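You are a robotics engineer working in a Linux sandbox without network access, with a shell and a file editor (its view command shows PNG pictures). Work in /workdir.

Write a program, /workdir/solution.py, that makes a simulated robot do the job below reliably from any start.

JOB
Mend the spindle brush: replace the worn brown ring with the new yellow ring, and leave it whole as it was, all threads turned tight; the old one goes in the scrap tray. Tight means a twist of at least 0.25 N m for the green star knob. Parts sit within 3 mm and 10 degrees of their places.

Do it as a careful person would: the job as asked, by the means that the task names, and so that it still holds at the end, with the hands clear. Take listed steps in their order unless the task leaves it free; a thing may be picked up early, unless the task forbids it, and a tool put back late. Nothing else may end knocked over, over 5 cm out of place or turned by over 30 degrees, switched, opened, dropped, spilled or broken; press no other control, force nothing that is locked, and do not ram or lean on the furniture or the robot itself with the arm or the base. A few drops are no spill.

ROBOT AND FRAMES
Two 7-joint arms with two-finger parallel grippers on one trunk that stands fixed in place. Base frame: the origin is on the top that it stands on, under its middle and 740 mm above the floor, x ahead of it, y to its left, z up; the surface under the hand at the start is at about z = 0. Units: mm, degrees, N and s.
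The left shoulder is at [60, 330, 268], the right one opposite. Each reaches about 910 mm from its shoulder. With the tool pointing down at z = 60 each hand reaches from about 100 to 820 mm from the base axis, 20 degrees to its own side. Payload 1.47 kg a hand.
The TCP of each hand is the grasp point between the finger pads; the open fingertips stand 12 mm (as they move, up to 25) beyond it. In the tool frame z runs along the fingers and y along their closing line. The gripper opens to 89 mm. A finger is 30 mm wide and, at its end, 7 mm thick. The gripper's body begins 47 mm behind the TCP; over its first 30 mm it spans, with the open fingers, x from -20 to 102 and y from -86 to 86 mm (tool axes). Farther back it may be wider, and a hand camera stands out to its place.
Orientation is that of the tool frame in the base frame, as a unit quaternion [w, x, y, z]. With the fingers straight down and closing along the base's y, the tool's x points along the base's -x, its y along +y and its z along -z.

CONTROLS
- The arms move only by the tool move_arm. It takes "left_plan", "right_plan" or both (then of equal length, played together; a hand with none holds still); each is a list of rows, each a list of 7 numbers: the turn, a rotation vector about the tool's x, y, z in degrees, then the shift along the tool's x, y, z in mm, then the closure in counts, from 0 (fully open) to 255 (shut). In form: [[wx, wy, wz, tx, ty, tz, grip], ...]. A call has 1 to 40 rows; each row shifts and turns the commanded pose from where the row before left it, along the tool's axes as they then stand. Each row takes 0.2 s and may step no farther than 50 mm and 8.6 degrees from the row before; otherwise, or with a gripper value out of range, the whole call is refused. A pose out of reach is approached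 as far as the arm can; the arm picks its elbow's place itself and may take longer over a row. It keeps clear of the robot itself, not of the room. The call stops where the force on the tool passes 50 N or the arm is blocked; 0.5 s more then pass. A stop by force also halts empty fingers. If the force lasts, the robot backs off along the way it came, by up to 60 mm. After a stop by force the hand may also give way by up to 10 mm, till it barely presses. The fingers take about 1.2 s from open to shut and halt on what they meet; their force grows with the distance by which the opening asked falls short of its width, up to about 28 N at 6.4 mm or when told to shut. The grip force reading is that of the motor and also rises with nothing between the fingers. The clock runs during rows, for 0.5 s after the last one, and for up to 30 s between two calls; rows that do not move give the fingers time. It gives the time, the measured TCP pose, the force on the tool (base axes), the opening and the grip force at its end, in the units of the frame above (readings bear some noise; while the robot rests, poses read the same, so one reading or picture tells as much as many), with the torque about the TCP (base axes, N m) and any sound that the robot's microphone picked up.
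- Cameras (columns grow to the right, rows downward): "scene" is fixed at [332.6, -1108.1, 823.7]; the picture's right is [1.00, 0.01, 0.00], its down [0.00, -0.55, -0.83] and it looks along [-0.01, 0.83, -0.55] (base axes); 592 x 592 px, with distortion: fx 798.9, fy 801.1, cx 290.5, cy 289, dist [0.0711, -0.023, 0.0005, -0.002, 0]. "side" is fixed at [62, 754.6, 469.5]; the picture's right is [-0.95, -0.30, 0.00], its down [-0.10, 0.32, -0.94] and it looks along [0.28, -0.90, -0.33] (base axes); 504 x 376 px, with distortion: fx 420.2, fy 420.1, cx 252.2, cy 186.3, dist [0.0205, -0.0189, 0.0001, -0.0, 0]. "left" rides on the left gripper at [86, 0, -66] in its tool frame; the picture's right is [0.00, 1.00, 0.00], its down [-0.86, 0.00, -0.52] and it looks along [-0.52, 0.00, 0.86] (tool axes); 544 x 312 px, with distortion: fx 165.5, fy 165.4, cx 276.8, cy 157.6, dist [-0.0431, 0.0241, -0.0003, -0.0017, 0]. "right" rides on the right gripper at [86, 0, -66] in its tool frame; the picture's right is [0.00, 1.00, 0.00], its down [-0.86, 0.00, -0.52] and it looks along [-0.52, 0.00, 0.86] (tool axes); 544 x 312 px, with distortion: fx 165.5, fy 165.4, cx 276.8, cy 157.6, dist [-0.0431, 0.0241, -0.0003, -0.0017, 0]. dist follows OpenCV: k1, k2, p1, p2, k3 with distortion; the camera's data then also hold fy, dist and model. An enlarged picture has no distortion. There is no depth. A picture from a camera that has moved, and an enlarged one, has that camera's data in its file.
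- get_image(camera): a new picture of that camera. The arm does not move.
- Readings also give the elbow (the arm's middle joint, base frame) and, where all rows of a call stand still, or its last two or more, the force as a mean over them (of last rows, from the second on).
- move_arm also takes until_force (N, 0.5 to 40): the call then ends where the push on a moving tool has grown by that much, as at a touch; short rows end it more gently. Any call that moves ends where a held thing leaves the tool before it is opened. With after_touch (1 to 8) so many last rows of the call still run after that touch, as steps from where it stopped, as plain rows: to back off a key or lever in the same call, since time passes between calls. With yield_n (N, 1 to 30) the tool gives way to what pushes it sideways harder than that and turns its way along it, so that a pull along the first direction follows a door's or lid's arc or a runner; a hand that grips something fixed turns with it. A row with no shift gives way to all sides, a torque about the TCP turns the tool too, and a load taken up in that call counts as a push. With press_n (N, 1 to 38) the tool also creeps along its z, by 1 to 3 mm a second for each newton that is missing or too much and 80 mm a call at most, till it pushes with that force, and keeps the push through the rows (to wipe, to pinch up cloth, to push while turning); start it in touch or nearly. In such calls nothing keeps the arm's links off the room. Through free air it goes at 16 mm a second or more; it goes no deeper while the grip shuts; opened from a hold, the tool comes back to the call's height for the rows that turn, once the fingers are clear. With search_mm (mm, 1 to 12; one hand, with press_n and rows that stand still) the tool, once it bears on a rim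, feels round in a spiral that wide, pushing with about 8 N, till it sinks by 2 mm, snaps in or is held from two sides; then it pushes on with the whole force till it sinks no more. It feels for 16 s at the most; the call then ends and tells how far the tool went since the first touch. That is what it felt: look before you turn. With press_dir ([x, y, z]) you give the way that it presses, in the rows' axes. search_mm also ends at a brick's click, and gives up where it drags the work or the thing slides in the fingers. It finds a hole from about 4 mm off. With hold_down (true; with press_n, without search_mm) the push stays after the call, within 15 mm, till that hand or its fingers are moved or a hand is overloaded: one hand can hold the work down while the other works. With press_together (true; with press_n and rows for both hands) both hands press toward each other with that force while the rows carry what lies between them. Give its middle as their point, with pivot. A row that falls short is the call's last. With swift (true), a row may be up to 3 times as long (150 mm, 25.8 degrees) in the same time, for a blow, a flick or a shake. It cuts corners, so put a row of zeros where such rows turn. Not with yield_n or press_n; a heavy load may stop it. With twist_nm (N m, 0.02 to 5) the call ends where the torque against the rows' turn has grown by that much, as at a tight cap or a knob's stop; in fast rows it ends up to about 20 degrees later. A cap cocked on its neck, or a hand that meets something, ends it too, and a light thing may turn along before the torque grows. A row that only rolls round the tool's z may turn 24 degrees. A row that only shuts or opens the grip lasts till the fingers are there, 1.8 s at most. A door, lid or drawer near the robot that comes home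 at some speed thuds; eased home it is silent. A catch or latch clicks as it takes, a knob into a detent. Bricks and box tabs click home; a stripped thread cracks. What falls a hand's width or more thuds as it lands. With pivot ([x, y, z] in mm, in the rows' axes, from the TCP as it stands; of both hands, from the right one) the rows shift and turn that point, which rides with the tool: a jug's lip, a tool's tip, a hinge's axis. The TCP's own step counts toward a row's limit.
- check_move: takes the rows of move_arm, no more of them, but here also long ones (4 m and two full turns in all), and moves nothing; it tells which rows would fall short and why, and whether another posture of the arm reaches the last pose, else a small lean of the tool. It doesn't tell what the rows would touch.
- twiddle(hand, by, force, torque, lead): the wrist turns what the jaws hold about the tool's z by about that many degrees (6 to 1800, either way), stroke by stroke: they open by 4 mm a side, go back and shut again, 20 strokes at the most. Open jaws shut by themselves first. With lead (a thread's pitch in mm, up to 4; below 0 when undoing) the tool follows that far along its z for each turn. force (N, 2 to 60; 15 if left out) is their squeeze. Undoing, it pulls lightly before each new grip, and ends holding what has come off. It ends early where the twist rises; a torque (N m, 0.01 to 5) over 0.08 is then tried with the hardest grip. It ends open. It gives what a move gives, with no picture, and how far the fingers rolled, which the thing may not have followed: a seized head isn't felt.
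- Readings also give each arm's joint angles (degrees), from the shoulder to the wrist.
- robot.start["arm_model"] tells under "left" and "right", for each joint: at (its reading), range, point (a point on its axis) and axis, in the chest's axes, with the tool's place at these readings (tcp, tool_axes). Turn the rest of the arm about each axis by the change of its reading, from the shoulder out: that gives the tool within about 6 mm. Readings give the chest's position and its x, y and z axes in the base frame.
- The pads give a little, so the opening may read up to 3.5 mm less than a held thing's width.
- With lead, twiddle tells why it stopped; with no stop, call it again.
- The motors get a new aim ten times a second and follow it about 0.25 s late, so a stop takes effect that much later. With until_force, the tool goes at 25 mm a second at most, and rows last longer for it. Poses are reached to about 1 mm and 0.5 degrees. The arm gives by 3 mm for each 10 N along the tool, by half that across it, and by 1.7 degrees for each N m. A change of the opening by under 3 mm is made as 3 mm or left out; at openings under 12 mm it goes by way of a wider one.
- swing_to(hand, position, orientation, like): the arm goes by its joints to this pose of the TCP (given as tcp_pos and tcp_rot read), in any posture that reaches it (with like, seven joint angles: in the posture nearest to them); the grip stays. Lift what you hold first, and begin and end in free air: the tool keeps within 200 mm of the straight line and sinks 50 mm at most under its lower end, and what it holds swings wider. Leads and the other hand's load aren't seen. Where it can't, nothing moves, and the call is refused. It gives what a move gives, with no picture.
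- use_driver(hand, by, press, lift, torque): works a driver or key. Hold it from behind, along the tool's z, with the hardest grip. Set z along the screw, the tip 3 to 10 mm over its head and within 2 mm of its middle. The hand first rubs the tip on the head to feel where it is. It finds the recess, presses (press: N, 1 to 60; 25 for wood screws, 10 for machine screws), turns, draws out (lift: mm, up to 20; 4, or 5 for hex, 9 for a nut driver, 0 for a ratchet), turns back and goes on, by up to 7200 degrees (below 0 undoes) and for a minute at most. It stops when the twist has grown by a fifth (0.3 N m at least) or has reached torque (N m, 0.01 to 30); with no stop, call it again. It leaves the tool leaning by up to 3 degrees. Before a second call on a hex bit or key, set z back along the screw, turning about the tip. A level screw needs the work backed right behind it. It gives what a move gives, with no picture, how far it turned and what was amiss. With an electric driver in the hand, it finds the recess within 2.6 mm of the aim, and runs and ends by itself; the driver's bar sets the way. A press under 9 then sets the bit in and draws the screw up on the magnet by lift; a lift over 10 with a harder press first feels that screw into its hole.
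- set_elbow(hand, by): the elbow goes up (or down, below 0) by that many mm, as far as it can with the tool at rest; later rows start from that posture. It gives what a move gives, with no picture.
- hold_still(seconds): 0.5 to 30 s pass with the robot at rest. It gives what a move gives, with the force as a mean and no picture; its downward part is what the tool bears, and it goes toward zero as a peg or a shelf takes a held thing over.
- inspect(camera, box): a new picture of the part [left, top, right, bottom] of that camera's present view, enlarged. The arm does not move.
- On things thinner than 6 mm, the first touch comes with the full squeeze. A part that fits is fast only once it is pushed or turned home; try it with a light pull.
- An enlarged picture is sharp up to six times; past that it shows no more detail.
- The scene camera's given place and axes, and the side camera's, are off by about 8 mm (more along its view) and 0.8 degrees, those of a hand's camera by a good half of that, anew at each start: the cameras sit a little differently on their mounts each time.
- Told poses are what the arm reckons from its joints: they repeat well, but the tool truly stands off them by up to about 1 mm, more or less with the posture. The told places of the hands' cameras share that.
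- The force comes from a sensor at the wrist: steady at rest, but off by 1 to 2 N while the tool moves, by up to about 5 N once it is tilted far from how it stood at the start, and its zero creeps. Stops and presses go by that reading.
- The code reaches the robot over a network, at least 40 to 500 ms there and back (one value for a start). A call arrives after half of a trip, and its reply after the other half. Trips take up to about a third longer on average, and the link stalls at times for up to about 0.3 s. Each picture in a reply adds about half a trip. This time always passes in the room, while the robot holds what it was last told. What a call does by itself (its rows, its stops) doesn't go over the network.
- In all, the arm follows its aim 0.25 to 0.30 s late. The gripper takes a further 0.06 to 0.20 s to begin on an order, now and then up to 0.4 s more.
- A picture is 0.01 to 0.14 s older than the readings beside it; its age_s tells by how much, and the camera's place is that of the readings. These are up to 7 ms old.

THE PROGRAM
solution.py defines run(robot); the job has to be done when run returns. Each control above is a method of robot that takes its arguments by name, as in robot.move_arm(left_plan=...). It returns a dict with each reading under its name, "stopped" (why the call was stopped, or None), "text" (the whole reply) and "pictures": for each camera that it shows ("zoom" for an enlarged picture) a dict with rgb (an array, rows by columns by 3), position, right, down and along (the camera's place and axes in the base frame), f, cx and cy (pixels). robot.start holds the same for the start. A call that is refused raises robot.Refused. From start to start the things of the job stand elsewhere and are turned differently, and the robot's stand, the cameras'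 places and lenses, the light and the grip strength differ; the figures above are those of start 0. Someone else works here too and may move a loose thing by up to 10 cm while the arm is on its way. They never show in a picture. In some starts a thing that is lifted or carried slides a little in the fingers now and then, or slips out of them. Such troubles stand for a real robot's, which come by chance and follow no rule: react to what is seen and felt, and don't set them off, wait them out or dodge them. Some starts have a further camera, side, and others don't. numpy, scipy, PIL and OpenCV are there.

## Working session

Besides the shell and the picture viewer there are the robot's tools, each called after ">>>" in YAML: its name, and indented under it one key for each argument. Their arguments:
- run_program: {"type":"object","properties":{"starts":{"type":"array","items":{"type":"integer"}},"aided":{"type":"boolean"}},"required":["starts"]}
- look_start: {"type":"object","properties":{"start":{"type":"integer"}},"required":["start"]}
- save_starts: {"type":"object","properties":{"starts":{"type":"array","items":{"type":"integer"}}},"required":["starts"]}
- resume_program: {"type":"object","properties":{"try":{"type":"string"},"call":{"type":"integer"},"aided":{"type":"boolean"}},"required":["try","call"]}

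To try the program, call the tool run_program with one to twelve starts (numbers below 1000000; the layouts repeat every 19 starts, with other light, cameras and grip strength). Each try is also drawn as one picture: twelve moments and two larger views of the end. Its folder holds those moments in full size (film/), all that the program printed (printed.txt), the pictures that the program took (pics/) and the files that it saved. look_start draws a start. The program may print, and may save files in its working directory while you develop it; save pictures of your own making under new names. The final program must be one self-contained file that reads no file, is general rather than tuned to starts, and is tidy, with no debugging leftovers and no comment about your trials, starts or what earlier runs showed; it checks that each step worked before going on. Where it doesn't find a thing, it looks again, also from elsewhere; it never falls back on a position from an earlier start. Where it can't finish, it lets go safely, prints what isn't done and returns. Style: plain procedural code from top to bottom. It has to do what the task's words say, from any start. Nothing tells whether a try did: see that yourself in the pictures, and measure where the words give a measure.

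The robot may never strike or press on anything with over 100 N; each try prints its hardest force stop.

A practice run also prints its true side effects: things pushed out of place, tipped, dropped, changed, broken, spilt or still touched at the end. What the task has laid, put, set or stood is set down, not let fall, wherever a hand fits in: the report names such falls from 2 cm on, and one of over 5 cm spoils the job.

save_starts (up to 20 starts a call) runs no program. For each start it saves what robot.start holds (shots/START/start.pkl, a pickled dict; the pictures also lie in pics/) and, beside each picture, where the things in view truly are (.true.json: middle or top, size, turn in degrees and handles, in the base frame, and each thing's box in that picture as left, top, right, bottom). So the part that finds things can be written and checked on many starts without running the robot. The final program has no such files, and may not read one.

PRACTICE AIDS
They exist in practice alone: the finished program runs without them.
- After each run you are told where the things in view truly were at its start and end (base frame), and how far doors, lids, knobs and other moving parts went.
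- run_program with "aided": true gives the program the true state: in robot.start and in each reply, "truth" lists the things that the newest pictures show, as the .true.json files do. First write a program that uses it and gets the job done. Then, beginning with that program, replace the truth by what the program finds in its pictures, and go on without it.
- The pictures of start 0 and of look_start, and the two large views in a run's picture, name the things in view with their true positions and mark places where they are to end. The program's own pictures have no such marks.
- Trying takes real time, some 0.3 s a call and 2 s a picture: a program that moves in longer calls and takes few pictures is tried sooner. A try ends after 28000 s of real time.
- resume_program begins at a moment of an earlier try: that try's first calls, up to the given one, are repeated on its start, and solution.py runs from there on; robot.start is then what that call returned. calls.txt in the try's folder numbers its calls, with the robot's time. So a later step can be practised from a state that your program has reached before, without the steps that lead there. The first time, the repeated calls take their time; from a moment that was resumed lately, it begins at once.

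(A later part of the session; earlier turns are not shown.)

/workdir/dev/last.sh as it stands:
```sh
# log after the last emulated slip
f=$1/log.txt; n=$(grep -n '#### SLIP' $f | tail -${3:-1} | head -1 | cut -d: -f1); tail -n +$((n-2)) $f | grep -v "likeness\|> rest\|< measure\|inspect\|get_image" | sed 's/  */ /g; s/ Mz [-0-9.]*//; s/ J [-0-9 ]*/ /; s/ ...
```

>>> run_program:
  starts: [2,5,7,8,9,12,13,14,16,17,18,15]
  aided: true

```text
start 2: the program ran to its end; ended at 1065 s after 510 calls; force stops 0; side effects: brush worn was dropped, not set down; picture: runs/040_start2/film.png
truly, at the start (base frame, mm): black ring middle [223.0, -120.0, 32.0], turned -90.0 degrees; black ring middle [223.0, -120.0, 58.0], turned -90.0 degrees; yellow ring middle [114.0, -225.0, 8.0], turned 139.0 degrees; white ring middle [223.0, -120.0, 110.0], turned -90.0 degrees; red spacer middle [223.0, -120.0, 123.0], turned -90.0 degrees; white ring middle [223.0, -120.0, 136.0], turned -90.0 degrees; silver flange middle [223.0, -120.0, 149.0], turned -90.0 degrees; green star knob middle [223.0, -120.0, 164.0], turned -90.0 degrees; worn brown ring middle [223.0, -120.0, 84.0], turned -90.0 degrees; brush scrap top [250.0, 165.0, 4.0], turned -87.0 degrees; leaflet middle [505.0, 7.0, 133.0], turned -70.0 degrees
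truly, at the end (base frame, mm): black ring middle [223.0, -120.0, 32.0], turned -90.0 degrees; black ring middle [223.0, -120.0, 58.0], turned -90.0 degrees; yellow ring middle [223.0, -120.0, 84.0], turned 1.0 degrees; white ring middle [223.0, -120.0, 109.0], turned -89.0 degrees; red spacer middle [223.0, -121.0, 122.0], turned -75.0 degrees; white ring middle [223.0, -120.0, 135.0], turned -92.0 degrees; silver flange middle [248.0, -64.0, 28.0], turned 108.0 degrees; green star knob middle [280.0, -8.0, 10.0], turned -55.0 degrees; worn brown ring middle [248.0, 164.0, 12.0], turned -35.0 degrees; brush scrap top [250.0, 165.0, 4.0], turned -87.0 degrees; leaflet middle [505.0, 7.0, 133.0], turned -70.0 degrees
Stopped: the flange is lost.
Not done: the brush is not whole; the knob is not tight.

start 5: the program ran to its end; ended at 906 s after 490 calls; force stops 0; side effects: none; picture: runs/040_start5/film.png
truly, at the start (base frame, mm): black ring middle [223.0, 180.0, 32.0], turned -90.0 degrees; black ring middle [223.0, 180.0, 58.0], turned -90.0 degrees; yellow ring middle [83.0, 137.0, 8.0], turned -30.0 degrees; red spacer middle [223.0, 180.0, 97.0], turned -90.0 degrees; white ring middle [223.0, 180.0, 110.0], turned -90.0 degrees; red spacer middle [223.0, 180.0, 123.0], turned -90.0 degrees; white ring middle [223.0, 180.0, 136.0], turned -90.0 degrees; silver flange middle [223.0, 180.0, 149.0], turned -90.0 degrees; green star knob middle [223.0, 180.0, 164.0], turned -90.0 degrees; worn brown ring middle [223.0, 180.0, 84.0], turned -90.0 degrees; brush scrap top [250.0, 465.0, 4.0], turned -87.0 degrees; leaflet middle [567.0, 202.0, 133.0], turned -107.0 degrees; scrap tray middle [250.0, 465.0, 15.0], turned -87.0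 degrees
truly, at the end (base frame, mm): black ring middle [223.0, 180.0, 32.0], turned -90.0 degrees; black ring middle [223.0, 180.0, 58.0], turned -90.0 degrees; yellow ring middle [223.0, 180.0, 84.0], turned 180.0 degrees; red spacer middle [224.0, 179.0, 96.0], turned -105.0 degrees; white ring middle [223.0, 180.0, 109.0], turned -90.0 degrees; red spacer middle [224.0, 180.0, 122.0], turned -130.0 degrees; white ring middle [223.0, 180.0, 135.0], turned -90.0 degrees; silver flange middle [224.0, 180.0, 148.0], turned -90.0 degrees; green star knob middle [231.0, 176.0, 173.0], turned -118.0 degrees; worn brown ring middle [255.0, 466.0, 12.0], turned 29.0 degrees; brush scrap top [250.0, 468.0, 4.0], turned -88.0 degrees
Stopped: the knob is lost.
Not done: the brush is not whole; the knob is not tight.

start 7: the program ran to its end; ended at 966 s after 474 calls; force stops 0; side effects: none; picture: runs/040_start7/film.png
truly, at the start (base frame, mm): black ring middle [214.0, 182.0, 32.0], turned -135.0 degrees; black ring middle [214.0, 182.0, 58.0], turned -135.0 degrees; yellow ring middle [5.0, 213.0, 8.0], turned 122.0 degrees; white ring middle [214.0, 182.0, 110.0], turned -135.0 degrees; white ring middle [214.0, 182.0, 136.0], turned -135.0 degrees; silver flange middle [214.0, 182.0, 149.0], turned -135.0 degrees; green star knob middle [214.0, 182.0, 164.0], turned -135.0 degrees; worn brown ring middle [214.0, 182.0, 84.0], turned -135.0 degrees; brush scrap top [435.0, 364.0, 4.0], turned -132.0 degrees; leaflet middle [437.0, 10.0, 133.0], turned -133.0 degrees; scrap tray middle [435.0, 364.0, 15.0], turned -132.0 degrees
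truly, at the end (base frame, mm): black ring middle [214.0, 182.0, 32.0], turned -135.0 degrees; black ring middle [214.0, 182.0, 58.0], turned -135.0 degrees; yellow ring middle [214.0, 182.0, 84.0], turned -134.0 degrees; red spacer middle [214.0, 182.0, 97.0], turned -135.0 degrees; white ring middle [214.0, 182.0, 110.0], turned -132.0 degrees; red spacer middle [214.0, 181.0, 123.0], turned -135.0 degrees; white ring middle [215.0, 182.0, 136.0], turned -135.0 degrees; silver flange middle [214.0, 182.0, 149.0], turned -135.0 degrees; green star knob middle [214.0, 182.0, 164.0], turned 82.0 degrees; worn brown ring middle [435.0, 366.0, 12.0], turned -120.0 degrees; brush scrap top [435.0, 364.0, 4.0], turned -132.0 degrees
The brush is mended and the worn ring is in the scrap tray.

start 8: the program ran to its end; ended at 913 s after 469 calls; force stops 0; side effects: none; picture: runs/040_start8/film.png
truly, at the start (base frame, mm): black ring middle [223.0, -120.0, 32.0], turned -90.0 degrees; black ring middle [223.0, -120.0, 58.0], turned -90.0 degrees; yellow ring middle [224.0, -245.0, 8.0], turned 175.0 degrees; red spacer middle [223.0, -120.0, 97.0], turned -90.0 degrees; white ring middle [223.0, -120.0, 110.0], turned -90.0 degrees; red spacer middle [223.0, -120.0, 123.0], turned -90.0 degrees; white ring middle [223.0, -120.0, 136.0], turned -90.0 degrees; silver flange middle [223.0, -120.0, 149.0], turned -90.0 degrees; green star knob middle [223.0, -120.0, 164.0], turned -90.0 degrees; worn brown ring middle [223.0, -120.0, 84.0], turned -90.0 degrees; brush scrap top [250.0, 165.0, 4.0], turned -87.0 degrees; leaflet middle [543.0, -142.0, 133.0], turned -90.0 degrees; scrap tray middle [250.0, 165.0, 15.0], turned -87.0 degrees
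truly, at the end (base frame, mm): black ring middle [223.0, -120.0, 32.0], turned -90.0 degrees; black ring middle [223.0, -120.0, 58.0], turned -90.0 degrees; red spacer middle [223.0, -120.0, 71.0], turned -90.0 degrees; yellow ring middle [223.0, -120.0, 84.0], turned -180.0 degrees; red spacer middle [223.0, -120.0, 97.0], turned -84.0 degrees; white ring middle [223.0, -120.0, 110.0], turned -90.0 degrees; red spacer middle [222.0, -120.0, 123.0], turned -136.0 degrees; white ring middle [223.0, -120.0, 136.0], turned -180.0 degrees; silver flange middle [224.0, -121.0, 149.0], turned -104.0 degrees; green star knob middle [223.0, -120.0, 164.0], turned 31.0 degrees; worn brown ring middle [251.0, 161.0, 12.0], turned -15.0 degrees; brush scrap top [250.0, 165.0, 4.0], turned -87.0 degrees
The brush is mended and the worn ring is in the scrap tray.

start 9: the program ran to its end; ended at 1106 s after 628 calls; force stops 0; side effects: none; picture: runs/040_start9/film.png
truly, at the start (base frame, mm): black ring middle [173.0, 230.0, 32.0], turned -90.0 degrees; black ring middle [173.0, 230.0, 58.0], turned -90.0 degrees; yellow ring middle [68.0, 80.0, 8.0], turned 96.0 degrees; white ring middle [173.0, 230.0, 110.0], turned -90.0 degrees; red spacer middle [173.0, 230.0, 123.0], turned -90.0 degrees; white ring middle [173.0, 230.0, 136.0], turned -90.0 degrees; silver flange middle [173.0, 230.0, 149.0], turned -90.0 degrees; green star knob middle [173.0, 230.0, 164.0], turned -90.0 degrees; worn brown ring middle [173.0, 230.0, 84.0], turned -90.0 degrees; brush scrap top [200.0, 515.0, 4.0], turned -87.0 degrees; leaflet middle [535.0, 117.0, 133.0], turned -89.0 degrees; scrap tray middle [200.0, 515.0, 15.0], turned -87.0 degrees
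truly, at the end (base frame, mm): black ring middle [173.0, 230.0, 32.0], turned -90.0 degrees; black ring middle [173.0, 230.0, 58.0], turned -90.0 degrees; red spacer middle [173.0, 229.0, 71.0], turned -90.0 degrees; yellow ring middle [173.0, 230.0, 84.0], turned 90.0 degrees; red spacer middle [174.0, 230.0, 97.0], turned -105.0 degrees; white ring middle [173.0, 230.0, 110.0], turned -90.0 degrees; red spacer middle [173.0, 230.0, 123.0], turned -120.0 degrees; white ring middle [173.0, 230.0, 136.0], turned -90.0 degrees; silver flange middle [173.0, 230.0, 149.0], turned -105.0 degrees; green star knob middle [173.0, 230.0, 164.0], turned 169.0 degrees; worn brown ring middle [204.0, 514.0, 12.0], turned 45.0 degrees; brush scrap top [200.0, 515.0, 4.0], turned -87.0 degrees
The brush is mended and the worn ring is in the scrap tray.

start 12: the program ran to its end; ended at 347 s after 200 calls; force stops 0; side effects: brush ring4 on the floor; picture: runs/040_start12/film.png
truly, at the start (base frame, mm): black ring middle [223.0, 80.0, 32.0], turned -90.0 degrees; black ring middle [223.0, 80.0, 58.0], turned -90.0 degrees; yellow ring middle [378.0, 14.0, 8.0], turned 179.0 degrees; white ring middle [223.0, 80.0, 110.0], turned -90.0 degrees; white ring middle [223.0, 80.0, 136.0], turned -90.0 degrees; silver flange middle [223.0, 80.0, 149.0], turned -90.0 degrees; green star knob middle [223.0, 80.0, 164.0], turned -90.0 degrees; worn brown ring middle [223.0, 80.0, 84.0], turned -90.0 degrees; brush scrap top [250.0, 365.0, 4.0], turned -87.0 degrees; leaflet middle [575.0, 97.0, 133.0], turned -104.0 degrees; scrap tray middle [250.0, 365.0, 15.0], turned -87.0 degrees
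truly, at the end (base frame, mm): black ring middle [223.0, 80.0, 32.0], turned -90.0 degrees; black ring middle [223.0, 80.0, 58.0], turned -90.0 degrees; yellow ring middle [378.0, 14.0, 8.0], turned 179.0 degrees; white ring middle [223.0, 80.0, 109.0], turned -90.0 degrees; red spacer middle [223.0, 80.0, 122.0], turned -90.0 degrees; white ring middle [-97.0, 960.0, -732.0], turned -29.0 degrees; silver flange middle [304.0, 184.0, 5.0], turned -31.0 degrees; green star knob middle [280.0, -31.0, 10.0], turned -45.0 degrees; worn brown ring middle [223.0, 80.0, 84.0], turned -90.0 degrees; brush scrap top [250.0, 365.0, 4.0], turned -87.0 degrees
Stopped: the upper white ring is lost.
Not done: the brown ring is not in the scrap tray; the yellow ring is not on the spindle; the brush is not whole; the knob is not tight.

start 13: the program ran to its end; ended at 272 s after 131 calls; force stops 9, the hardest at 78 N; side effects: none; picture: runs/040_start13/film.png
truly, at the start (base frame, mm): black ring middle [285.0, 252.0, 32.0], turned -135.0 degrees; black ring middle [285.0, 252.0, 58.0], turned -135.0 degrees; yellow ring middle [79.0, 93.0, 8.0], turned 31.0 degrees; white ring middle [285.0, 252.0, 110.0], turned -135.0 degrees; white ring middle [285.0, 252.0, 136.0], turned -135.0 degrees; silver flange middle [285.0, 252.0, 149.0], turned -135.0 degrees; green star knob middle [285.0, 252.0, 164.0], turned -135.0 degrees; worn brown ring middle [285.0, 252.0, 84.0], turned -135.0 degrees; brush scrap top [506.0, 435.0, 4.0], turned -132.0 degrees; leaflet middle [395.0, 37.0, 133.0], turned -138.0 degrees
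truly, at the end (base frame, mm): black ring middle [285.0, 252.0, 32.0], turned -135.0 degrees; black ring middle [285.0, 252.0, 58.0], turned -135.0 degrees; yellow ring middle [79.0, 93.0, 8.0], turned 31.0 degrees; white ring middle [285.0, 252.0, 110.0], turned -135.0 degrees; white ring middle [285.0, 252.0, 136.0], turned -135.0 degrees; silver flange middle [285.0, 252.0, 149.0], turned -135.0 degrees; green star knob middle [285.0, 252.0, 171.0], turned -121.0 degrees; worn brown ring middle [285.0, 252.0, 84.0], turned -135.0 degrees; brush scrap top [506.0, 435.0, 4.0], turned -132.0 degrees; leaflet middle [395.0, 37.0, 133.0], turned -138.0 degrees; scrap tray middle [506.0, 435.0, 15.0], turned -132.0 degrees
Stopped: the left hand cannot rise.
Not done: the brown ring is not in the scrap tray; the yellow ring is not on the spindle; the brush is not whole; the knob is not tight.

start 14: the program ran to its end; ended at 368 s after 208 calls; force stops 14, the hardest at 69 N; side effects: none; picture: runs/040_start14/film.png
truly, at the start (base frame, mm): black ring middle [223.0, 180.0, 32.0], turned -90.0 degrees; black ring middle [223.0, 180.0, 58.0], turned -90.0 degrees; yellow ring middle [71.0, 178.0, 8.0], turned -21.0 degrees; white ring middle [223.0, 180.0, 110.0], turned -90.0 degrees; white ring middle [223.0, 180.0, 136.0], turned -90.0 degrees; silver flange middle [223.0, 180.0, 149.0], turned -90.0 degrees; green star knob middle [223.0, 180.0, 164.0], turned -90.0 degrees; worn brown ring middle [223.0, 180.0, 84.0], turned -90.0 degrees; brush scrap top [250.0, 465.0, 4.0], turned -87.0 degrees; leaflet middle [523.0, 103.0, 133.0], turned -73.0 degrees
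truly, at the end (base frame, mm): black ring middle [223.0, 180.0, 32.0], turned -90.0 degrees; black ring middle [223.0, 180.0, 58.0], turned -90.0 degrees; yellow ring middle [71.0, 178.0, 8.0], turned -21.0 degrees; white ring middle [223.0, 180.0, 110.0], turned -90.0 degrees; white ring middle [223.0, 180.0, 136.0], turned -90.0 degrees; silver flange middle [223.0, 180.0, 149.0], turned -90.0 degrees; green star knob middle [223.0, 180.0, 171.0], turned -75.0 degrees; worn brown ring middle [223.0, 180.0, 84.0], turned -90.0 degrees; brush scrap top [250.0, 465.0, 4.0], turned -87.0 degrees; leaflet middle [523.0, 103.0, 133.0], turned -73.0 degrees; scrap tray middle [250.0, 465.0, 15.0], turned -87.0 degrees
Stopped: the left hand cannot rise.
Not done: the brown ring is not in the scrap tray; the yellow ring is not on the spindle; the brush is not whole; the knob is not tight.

start 16: the program ran to its end; ended at 1242 s after 598 calls; force stops 0; side effects: none; picture: runs/040_start16/film.png
truly, at the start (base frame, mm): black ring middle [223.0, 80.0, 32.0], turned -90.0 degrees; black ring middle [223.0, 80.0, 58.0], turned -90.0 degrees; yellow ring middle [232.0, -274.0, 8.0], turned 52.0 degrees; red spacer middle [223.0, 80.0, 97.0], turned -90.0 degrees; white ring middle [223.0, 80.0, 110.0], turned -90.0 degrees; red spacer middle [223.0, 80.0, 123.0], turned -90.0 degrees; white ring middle [223.0, 80.0, 136.0], turned -90.0 degrees; silver flange middle [223.0, 80.0, 149.0], turned -90.0 degrees; green star knob middle [223.0, 80.0, 164.0], turned -90.0 degrees; worn brown ring middle [223.0, 80.0, 84.0], turned -90.0 degrees; brush scrap top [250.0, 365.0, 4.0], turned -87.0 degrees; leaflet middle [544.0, 184.0, 133.0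], turned -98.0 degrees; scrap tray middle [250.0, 365.0, 15.0], turned -87.0 degrees
truly, at the end (base frame, mm): black ring middle [223.0, 80.0, 32.0], turned -90.0 degrees; black ring middle [223.0, 80.0, 58.0], turned -90.0 degrees; yellow ring middle [223.0, 80.0, 84.0], turned 89.0 degrees; red spacer middle [223.0, 79.0, 97.0], turned -90.0 degrees; white ring middle [223.0, 80.0, 110.0], turned -90.0 degrees; red spacer middle [224.0, 80.0, 123.0], turned -168.0 degrees; white ring middle [223.0, 80.0, 136.0], turned 0.0 degrees; silver flange middle [223.0, 80.0, 149.0], turned -90.0 degrees; green star knob middle [223.0, 80.0, 164.0], turned 38.0 degrees; worn brown ring middle [250.0, 368.0, 12.0], turned -45.0 degrees; brush scrap top [250.0, 365.0, 4.0], turned -87.0 degrees
The brush is mended and the worn ring is in the scrap tray.

start 17: the program ran to its end; ended at 408 s after 206 calls; force stops 0; side effects: brush worn was dropped, not set down; picture: runs/040_start17/film.png
truly, at the start (base frame, mm): black ring middle [223.0, 30.0, 32.0], turned -90.0 degrees; red spacer middle [223.0, 30.0, 45.0], turned -90.0 degrees; black ring middle [223.0, 30.0, 58.0], turned -90.0 degrees; red spacer middle [223.0, 30.0, 71.0], turned -90.0 degrees; yellow ring middle [305.0, -133.0, 8.0], turned -106.0 degrees; red spacer middle [223.0, 30.0, 97.0], turned -90.0 degrees; white ring middle [223.0, 30.0, 110.0], turned -90.0 degrees; red spacer middle [223.0, 30.0, 123.0], turned -90.0 degrees; white ring middle [223.0, 30.0, 136.0], turned -90.0 degrees; silver flange middle [223.0, 30.0, 149.0], turned -90.0 degrees; green star knob middle [223.0, 30.0, 164.0], turned -90.0 degrees; worn brown ring middle [223.0, 30.0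, 84.0], turned -90.0 degrees; brush scrap top [250.0, 315.0, 4.0], turned -87.0 degrees; leaflet middle [489.0, 36.0, 133.0], turned -86.0 degrees; scrap tray middle [250.0, 315.0, 15.0], turned -87.0 degrees
truly, at the end (base frame, mm): black ring middle [223.0, 30.0, 32.0], turned -90.0 degrees; red spacer middle [223.0, 30.0, 45.0], turned -90.0 degrees; black ring middle [223.0, 30.0, 58.0], turned -90.0 degrees; red spacer middle [223.0, 30.0, 71.0], turned -90.0 degrees; yellow ring middle [305.0, -133.0, 8.0], turned -106.0 degrees; red spacer middle [304.0, -225.0, 5.0], turned -60.0 degrees; white ring middle [207.0, -177.0, 8.0], turned -60.0 degrees; red spacer middle [224.0, 195.0, 5.0], turned -66.0 degrees; white ring middle [160.0, 160.0, 8.0], turned -90.0 degrees; silver flange middle [159.0, -80.0, 5.0], turned -150.0 degrees; green star knob middle [359.0, 179.0, 10.0], turned 2.0 degrees; worn brown ring middle [225.0, 313.0, 12.0], turned -33.0 degrees; brush scrap top [250.0, 315.0, 4.0], turned -87.0 degrees; scrap tray middle [250.0, 315.0, 15.0], turned -87.0 degrees; leaflet middle [489.0, 36.0, 133.0], turned -86.0 degrees
Stopped: there is no room to grip the brown ring.
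Not done: the brown ring is not in the scrap tray; the yellow ring is not on the spindle; the brush is not whole; the knob is not tight.

start 18: the program ran to its end; ended at 1083 s after 580 calls; force stops 0; side effects: none; picture: runs/040_start18/film.png
truly, at the start (base frame, mm): black ring middle [223.0, 130.0, 32.0], turned -90.0 degrees; black ring middle [223.0, 130.0, 58.0], turned -90.0 degrees; yellow ring middle [250.0, -26.0, 8.0], turned 57.0 degrees; white ring middle [223.0, 130.0, 110.0], turned -90.0 degrees; red spacer middle [223.0, 130.0, 123.0], turned -90.0 degrees; white ring middle [223.0, 130.0, 136.0], turned -90.0 degrees; silver flange middle [223.0, 130.0, 149.0], turned -90.0 degrees; green star knob middle [223.0, 130.0, 164.0], turned -90.0 degrees; worn brown ring middle [223.0, 130.0, 84.0], turned -90.0 degrees; brush scrap top [250.0, 415.0, 4.0], turned -87.0 degrees; scrap tray middle [250.0, 415.0, 15.0], turned -87.0 degrees; leaflet middle [508.0, 230.0, 133.0], turned -104.0 degrees
truly, at the end (base frame, mm): black ring middle [223.0, 130.0, 32.0], turned -90.0 degrees; black ring middle [223.0, 130.0, 58.0], turned -90.0 degrees; yellow ring middle [223.0, 130.0, 84.0], turned 90.0 degrees; white ring middle [223.0, 130.0, 110.0], turned -90.0 degrees; red spacer middle [223.0, 129.0, 123.0], turned -166.0 degrees; white ring middle [223.0, 130.0, 136.0], turned -89.0 degrees; silver flange middle [223.0, 130.0, 149.0], turned -75.0 degrees; green star knob middle [223.0, 130.0, 164.0], turned 31.0 degrees; worn brown ring middle [249.0, 418.0, 12.0], turned -45.0 degrees; brush scrap top [250.0, 415.0, 4.0], turned -87.0 degrees
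The brush is mended and the worn ring is in the scrap tray.

start 15: the program ran to its end; ended at 1459 s after 712 calls; force stops 0; side effects: none; picture: runs/040_start15/film.png
truly, at the start (base frame, mm): black ring middle [173.0, 180.0, 32.0], turned -90.0 degrees; red spacer middle [173.0, 180.0, 45.0], turned -90.0 degrees; black ring middle [173.0, 180.0, 58.0], turned -90.0 degrees; red spacer middle [173.0, 180.0, 71.0], turned -90.0 degrees; yellow ring middle [207.0, 65.0, 8.0], turned -177.0 degrees; red spacer middle [173.0, 180.0, 97.0], turned -90.0 degrees; white ring middle [173.0, 180.0, 110.0], turned -90.0 degrees; red spacer middle [173.0, 180.0, 123.0], turned -90.0 degrees; white ring middle [173.0, 180.0, 136.0], turned -90.0 degrees; silver flange middle [173.0, 180.0, 149.0], turned -90.0 degrees; green star knob middle [173.0, 180.0, 164.0], turned -90.0 degrees; worn brown ring middle [173.0, 180.0, 84.0], turned -90.0 degrees; brush scrap top [200.0, 465.0, 4.0], turned -87.0 degrees; leaflet middle [557.0, 237.0, 133.0], turned -89.0 degrees; scrap tray middle [200.0, 465.0, 15.0], turned -87.0 degrees
truly, at the end (base frame, mm): black ring middle [173.0, 180.0, 32.0], turned -90.0 degrees; red spacer middle [173.0, 180.0, 45.0], turned -90.0 degrees; black ring middle [173.0, 180.0, 58.0], turned -90.0 degrees; red spacer middle [173.0, 180.0, 71.0], turned -90.0 degrees; yellow ring middle [173.0, 180.0, 84.0], turned 90.0 degrees; red spacer middle [173.0, 179.0, 97.0], turned -90.0 degrees; white ring middle [173.0, 180.0, 110.0], turned -90.0 degrees; red spacer middle [173.0, 180.0, 123.0], turned -90.0 degrees; white ring middle [173.0, 180.0, 136.0], turned -90.0 degrees; silver flange middle [174.0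, 179.0, 149.0], turned -73.0 degrees; green star knob middle [173.0, 180.0, 164.0], turned -85.0 degrees; worn brown ring middle [205.0, 465.0, 12.0], turned -27.0 degrees; brush scrap top [200.0, 465.0, 4.0], turned -87.0 degrees
The brush is mended and the worn ring is in the scrap tray.
```

```bash
cd /workdir && for d in runs/040_start*; do echo "== $d $(grep -c '#### SLIP' $d/log.txt) slips; $(head -1 $d/printed.txt) | last: $(grep '#### SLIP' $d/log.txt | tail -1| sed 's/#### SLIP//; s/  */ /g')"; done; for s in 13 14; do echo "=== $s"; sh dev/last.sh runs/040_start$s 32; done
```

```text
== runs/040_start12 3 slips; Stopped: the upper white ring is lost. | last:  260.7 upper white ring [212.9 74.3 311.8]
== runs/040_start13 2 slips; Stopped: the left hand cannot rise. | last:  261.4 knob [285.5 252.3 188.8]
== runs/040_start14 7 slips; Stopped: the left hand cannot rise. | last:  348.7 knob [221.5 180. 193.3]
== runs/040_start15 20 slips; The brush is mended and the worn ring is in the scrap tray. | last: 1278.6 knob [173.2 179.2 188.1]
== runs/040_start16 14 slips; The brush is mended and the worn ring is in the scrap tray. | last: 1053.0 flange [219.7 76.8 173.8]
== runs/040_start17 5 slips; Stopped: there is no room to grip the brown ring. | last:  377.1 brown ring [252.5 314.6 107.8]
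== runs/040_start18 17 slips; The brush is mended and the worn ring is in the scrap tray. | last:  938.5 knob [223. 130.4 188.3]
== runs/040_start2 11 slips; Stopped: the flange is lost. | last:  938.2 flange [ 247.8 -106.5 236. ]
== runs/040_start5 7 slips; Stopped: the knob is lost. | last:  801.5 knob [223.4 180.2 223.5]
== runs/040_start7 10 slips; The brush is mended and the worn ring is in the scrap tray. | last:  838.5 knob [213.9 181.5 186.9]
== runs/040_start8 10 slips; The brush is mended and the worn ring is in the scrap tray. | last:  735.2 knob [ 222.6 -121.6 188.3]
== runs/040_start9 10 slips; The brush is mended and the worn ring is in the scrap tray. | last:  816.1 knob [172.9 230. 196.9]
=== 13
 260.3 . 124 mo l [285.6 252.2 188.8] F [ 0.5 -0.5 -0.2] w 38.0 st 1  force on the tool changed by as much as was asked; the commanded pose now li
 261.4 . 125 mo l [285.5 252.3 188.8] F [ 17. -7.5 -30.6] w 38.0 
 261.4 #### SLIP knob [285.5 252.3 188.8]
 263.5 . 126 mo l [285.5 252.2 188.8] F [ 0. -0.6 0.2] w 48.0 
 265.7 . 127 mo l [285.5 252.3 188.8] F [-0.2 -0.4 0.2] w 38.0 
 266.9 . 128 mo l [285.5 252.3 188.8] F [-0.1 -0.6 0.1] w 38.0 st 2  force on the tool changed by as much as was asked; the commanded pose now li
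 266.9 < lower left [285.5 252.3 10. ] None 4 = 178.80 
 268.6 . 129 mo l [285.2 252.5 188.6] F [-0.3 -0.4 -0.1] w 80.0 
 270.2 . 130 mo l [285.6 252.2 243.6] F [ 0.2 -0.3 0.2] w 80.0 
 271.5 . 131 mo r [ 359.8 -330. 469.6] F [-0.3 0.1 -0.3] w 80.3 
 271.5 END
=== 14
 347.8 . 193 mo l [221.6 179.9 193.2] F [0.2 0.1 0.6] w 38.0 
 348.7 . 194 mo l [221.5 180. 193.3] F [ 11.3 -10.2 -26.1] w 38.0 
 348.7 #### SLIP knob [221.5 180. 193.3]
 350.5 . 195 mo l [221.6 179.9 193.2] F [ 0. 0.1 -0.3] w 48.4 
 352.0 . 196 mo l [221.6 179.9 193.3] F [0.1 0.4 0.2] w 38.0 
 353.2 . 197 mo l [221.7 179.9 193.3] F [0.1 0.5 0.7] w 38.0 st 1  force on the tool changed by as much as was asked; the commanded pose now li
 354.5 . 198 mo l [220.6 180. 195.9] F [ 0.1 0.1 -0.5] w 38.0 st 3  force on the tool passed its limit at 50 N (the readings are from after the 
 354.5 ! take RuntimeError('the left hand cannot rise')
 354.5 > let_go
 355.8 . 199 mo l [219.9 180.4 197.7] F [-0.4 -0.1 -0.6] w 38.0 st 3  force on the tool passed its limit at 50 N (the readings are from after the 
 357.1 . 200 mo l [220.3 180.6 235.9] F [0.2 0.1 0.1] w 0.0 st 4  held thing left the tool; the commanded pose is now the measured one
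 359.0 . 201 mo l [220.3 180.3 235.6] F [ 0. 0. -0.1] w 60.4 
 360.3 . 202 mo l [229. 172. 235.4] F [0.1 0.2 0.1] w 60.4 
 360.3 > lay_aside left
 360.3 < choose_grip knob [328. 112. 0.] ((left,_,0)) = (left,-180,0) 
 360.3 < free_place knob left (0) left = ([328. 112. 0.],-180) 
 360.3 > set_down [328. 112. 0.] -180
 360.3 ! travel left [327.8 112. 242.1]
 360.3 < set_down = False 
 360.3 > look_for knob left
 361.4 . 203 mo l [228.9 172.1 235.4] F [0. 0.2 0. ] w 60.4 
 361.4 > on_spindle knob
 363.1 . 204 sw l [225.2 182.1 242.3] F [ 0.7 0.4 -0.1] w 60.4 
 364.4 . 205 mo l [225.1 182.2 242.1] F [ 0.7 0.5 -0.1] w 80.4 
 364.4 < fit_edges pic knob [223. 180.3 154. ] 2.40 = ([223.9 180.3 154. ],0,0.70) ERR [ 0.9 0.3 -7. ] yaw -75.0 tilt 0
 364.4 < fit_edges pic knob [223. 180.3 162. ] 2.40 = ([223. 180. 162.],0,0.79) ERR [-0. -0. 1.] yaw -75.0 tilt 0
 364.4 < on_spindle = True 
 366.0 . 207 mo l [225.1 182.2 242.1] F [ 0.5 0.4 -0.1] w 80.4 
 368.0 . 208 mo r [ 349.5 -252.6 469.9] F [ 0. 0. -0.4] w 80.4 
 368.0 END
```

```bash
cd /workdir && for s in 2 17; do echo "=== $s"; grep -v "likeness\|> rest\|< measure\|inspect\|get_image" runs/040_start$s/log.txt | awk '/> scrap/{p=1} /> put_on/{p=0} p' | grep -v " \. " | sed 's/  */ /g' | cut -c1-140 | head -50; done; echo == 5; sh dev/last.sh runs/040_start5 14
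```

```text
=== 2
 401.2 > scrap brown ring
 401.2 < choose_grip brown ring [253. 164. 4.] ((left,_,35),(right,_,35),(left,_,-30),(right,_,-30)) = (left,-105,35) 
 401.2 > take brown ring 
 410.8 < lower left [ 225. -119.1 103. ] _ 8 = -0.56 
 416.1 < choose_grip brown ring [253. 164. 4.] ((left,_,35)) = (left,-105,35) 
 416.1 > look_at_tray left -105
 418.8 > set_down [250.6 161.6 4. ] -105
 422.7 #### SLIP brown ring [251. 163.9 196.6]
 428.5 < set_down = False 
 428.5 > look_for brown ring left
 431.4 > lay_flat brown ring [250.9 164.3 243.3] ()
 438.9 < patch_below brown ring [250.9 164.3 243.3] () = None [('worn br', [245.0, 166.0, 12.0], -50.0, 0)]
 438.9 < lay_flat = False 
 438.9 > search brown ring left ()
 438.9 < spot pic brown ring () = True [244. 165.5 4. ]
 438.9 < search = True 
 438.9 > lay_flat brown ring [244. 165.5 4. ] ()
 442.7 < patch_below brown ring [244. 165.5 4. ] () = None [('worn br', [245.0, 166.0, 12.0], -50.0, 0)]
 442.7 < lay_flat = False 
 442.7 < choose_grip brown ring [250.6 161.6 4. ] ((left,_,35),(right,_,35),(left,_,-30),(right,_,-30)) = (left,15,35) 
 442.7 > take brown ring 
 442.7 < choose_grip brown ring [244. 165.5 4. ] ((left,_,35),(left,_,35),(right,_,35),(left,_,-30)) = (right,150,-15) 
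 460.0 < fit_edges pic brown [245. 164.5 4. ] 5 0 = ([246. 163.9 4. ],41.00,0.69) ERR [ 1. -2.1 0. ] yaw -50.0 tilt 0
 460.0 < choose_grip brown ring [246. 163.9 4. ] ((left,_,35),(right,[150],-15)) = (left,165,35) 
 460.0 < choose_grip brown ring [246. 163.9 4. ] ((left,_,35),(left,_,35),(right,_,35),(left,_,-30)) = (left,165,35) 
 472.5 < fit_edges pic brown [245. 164.9 4. ] 5 0 = ([244.8 164.8 4. ],40.50,0.71) ERR [-0.2 -1.2 0. ] yaw -50.0 tilt 0
 472.5 < choose_grip brown ring [244.8 164.8 4. ] ((left,_,35),(left,[165],35)) = (left,165,35) 
 476.6 < lower left [247.4 164.1 31. ] _ 8 = -0.16 
 482.8 < choose_grip brown ring [250.6 161.6 4. ] ((left,_,35)) = (left,-180,35) 
 482.8 > look_at_tray left -180
 484.6 > set_down [247.6 163.7 4. ] -180
 491.8 < lower left [250.5 163.7 39. ] _ 4 = 0.30 
 495.3 < lower left [250.5 163.7 23. ] _ 4 = 8.20 
 500.8 < set_down = True 
 500.8 < lies_in_tray brown ring left = True 
=== 17
 355.9 > scrap brown ring
 355.9 < choose_grip brown ring [249.5 314.5 4. ] ((left,_,35),(right,_,35),(left,_,-30),(right,_,-30)) = (left,-90,35) 
 355.9 > take brown ring 
 364.5 < lower left [225.5 31.6 103. ] _ 8 = -0.06 
 369.2 < choose_grip brown ring [249.5 314.5 4. ] ((left,_,35)) = (left,-90,35) 
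 369.2 > look_at_tray left -90
 373.2 > set_down [251.8 311.4 4. ] -90
 377.1 #### SLIP brown ring [252.5 314.6 107.8]
 382.0 < set_down = False 
 382.0 > look_for brown ring left
 385.6 > lay_flat brown ring [252.1 314.5 243.2] ()
 388.2 < patch_below brown ring [252.1 314.5 243.2] () = ([224.1 312.5 16. ],None) [('worn br', [225.0, 313.0, 12.0], -33.0, 0)]
 388.2 < lay_flat = True 
 388.2 < choose_grip brown ring [251.8 311.4 4. ] ((left,_,35),(right,_,35),(left,_,-30),(right,_,-30)) = (left,-90,35) 
 388.2 > take brown ring 
 388.2 < choose_grip brown ring [224.1 312.5 4. ] ((left,_,35),(left,_,35),(right,_,35),(left,_,-30)) = (right,0,0) 
 400.4 < fit_edges pic brown [224.1 313.5 4. ] 5 0 = ([223.4 313.6 4. ],-32.50,0.74) ERR [-1.6 0.6 0. ] yaw -33.0 tilt 0
 400.4 < choose_grip brown ring [223.4 313.6 4. ] ((left,_,35),(right,[0],0)) = None 
 400.4 < choose_grip brown ring [223.4 313.6 4. ] ((left,_,35),(left,_,35),(right,_,35),(left,_,-30)) = None 
 400.4 ! take RuntimeError('there is no room to grip the brown ring')
 400.4 ! scrap RuntimeError('there is no room to grip the brown ring')
 400.4 > let_go
 408.3 END
== 5
 800.3 < check_seat_in_hand 480 = True 
 801.5 . 419 mo l [223.4 180.2 223.5] F [ 0.6 0. -0.5] w 40.3 
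 801.5 #### SLIP knob [223.4 180.2 223.5]
 802.9 . 420 mo l [223.3 180.3 223.4] F [ 0.6 -0.2 -0.3] w 48.3 
 804.6 . 421 mo l [223.3 180.3 223.4] F [ 0.5 -0.1 -0.3] w 0.0 
 806.5 . 422 mo l [223.3 180.3 223.3] F [ 0.5 0. -0.3] w 60.8 
 806.5 < set_knob_on_stud = inf 
 806.5 > give_up_grip knob
 807.5 . 423 mo l [223.2 180.3 242.5] F [ 0.5 0.1 -0.5] w 60.8 
 807.5 > look_for knob left
 808.4 . 424 mo l [223.2 180.3 242.3] F [ 0.5 0. -0.4] w 60.8 
 808.4 > on_spindle knob
 815.3 . 425 sw l [225.9 181. 242. ] F [0.5 0.4 0.5] w 60.8 
 816.5 . 426 mo l [225.9 180.9 241.9] F [0.3 0.8 0.4] w 80.8 
```

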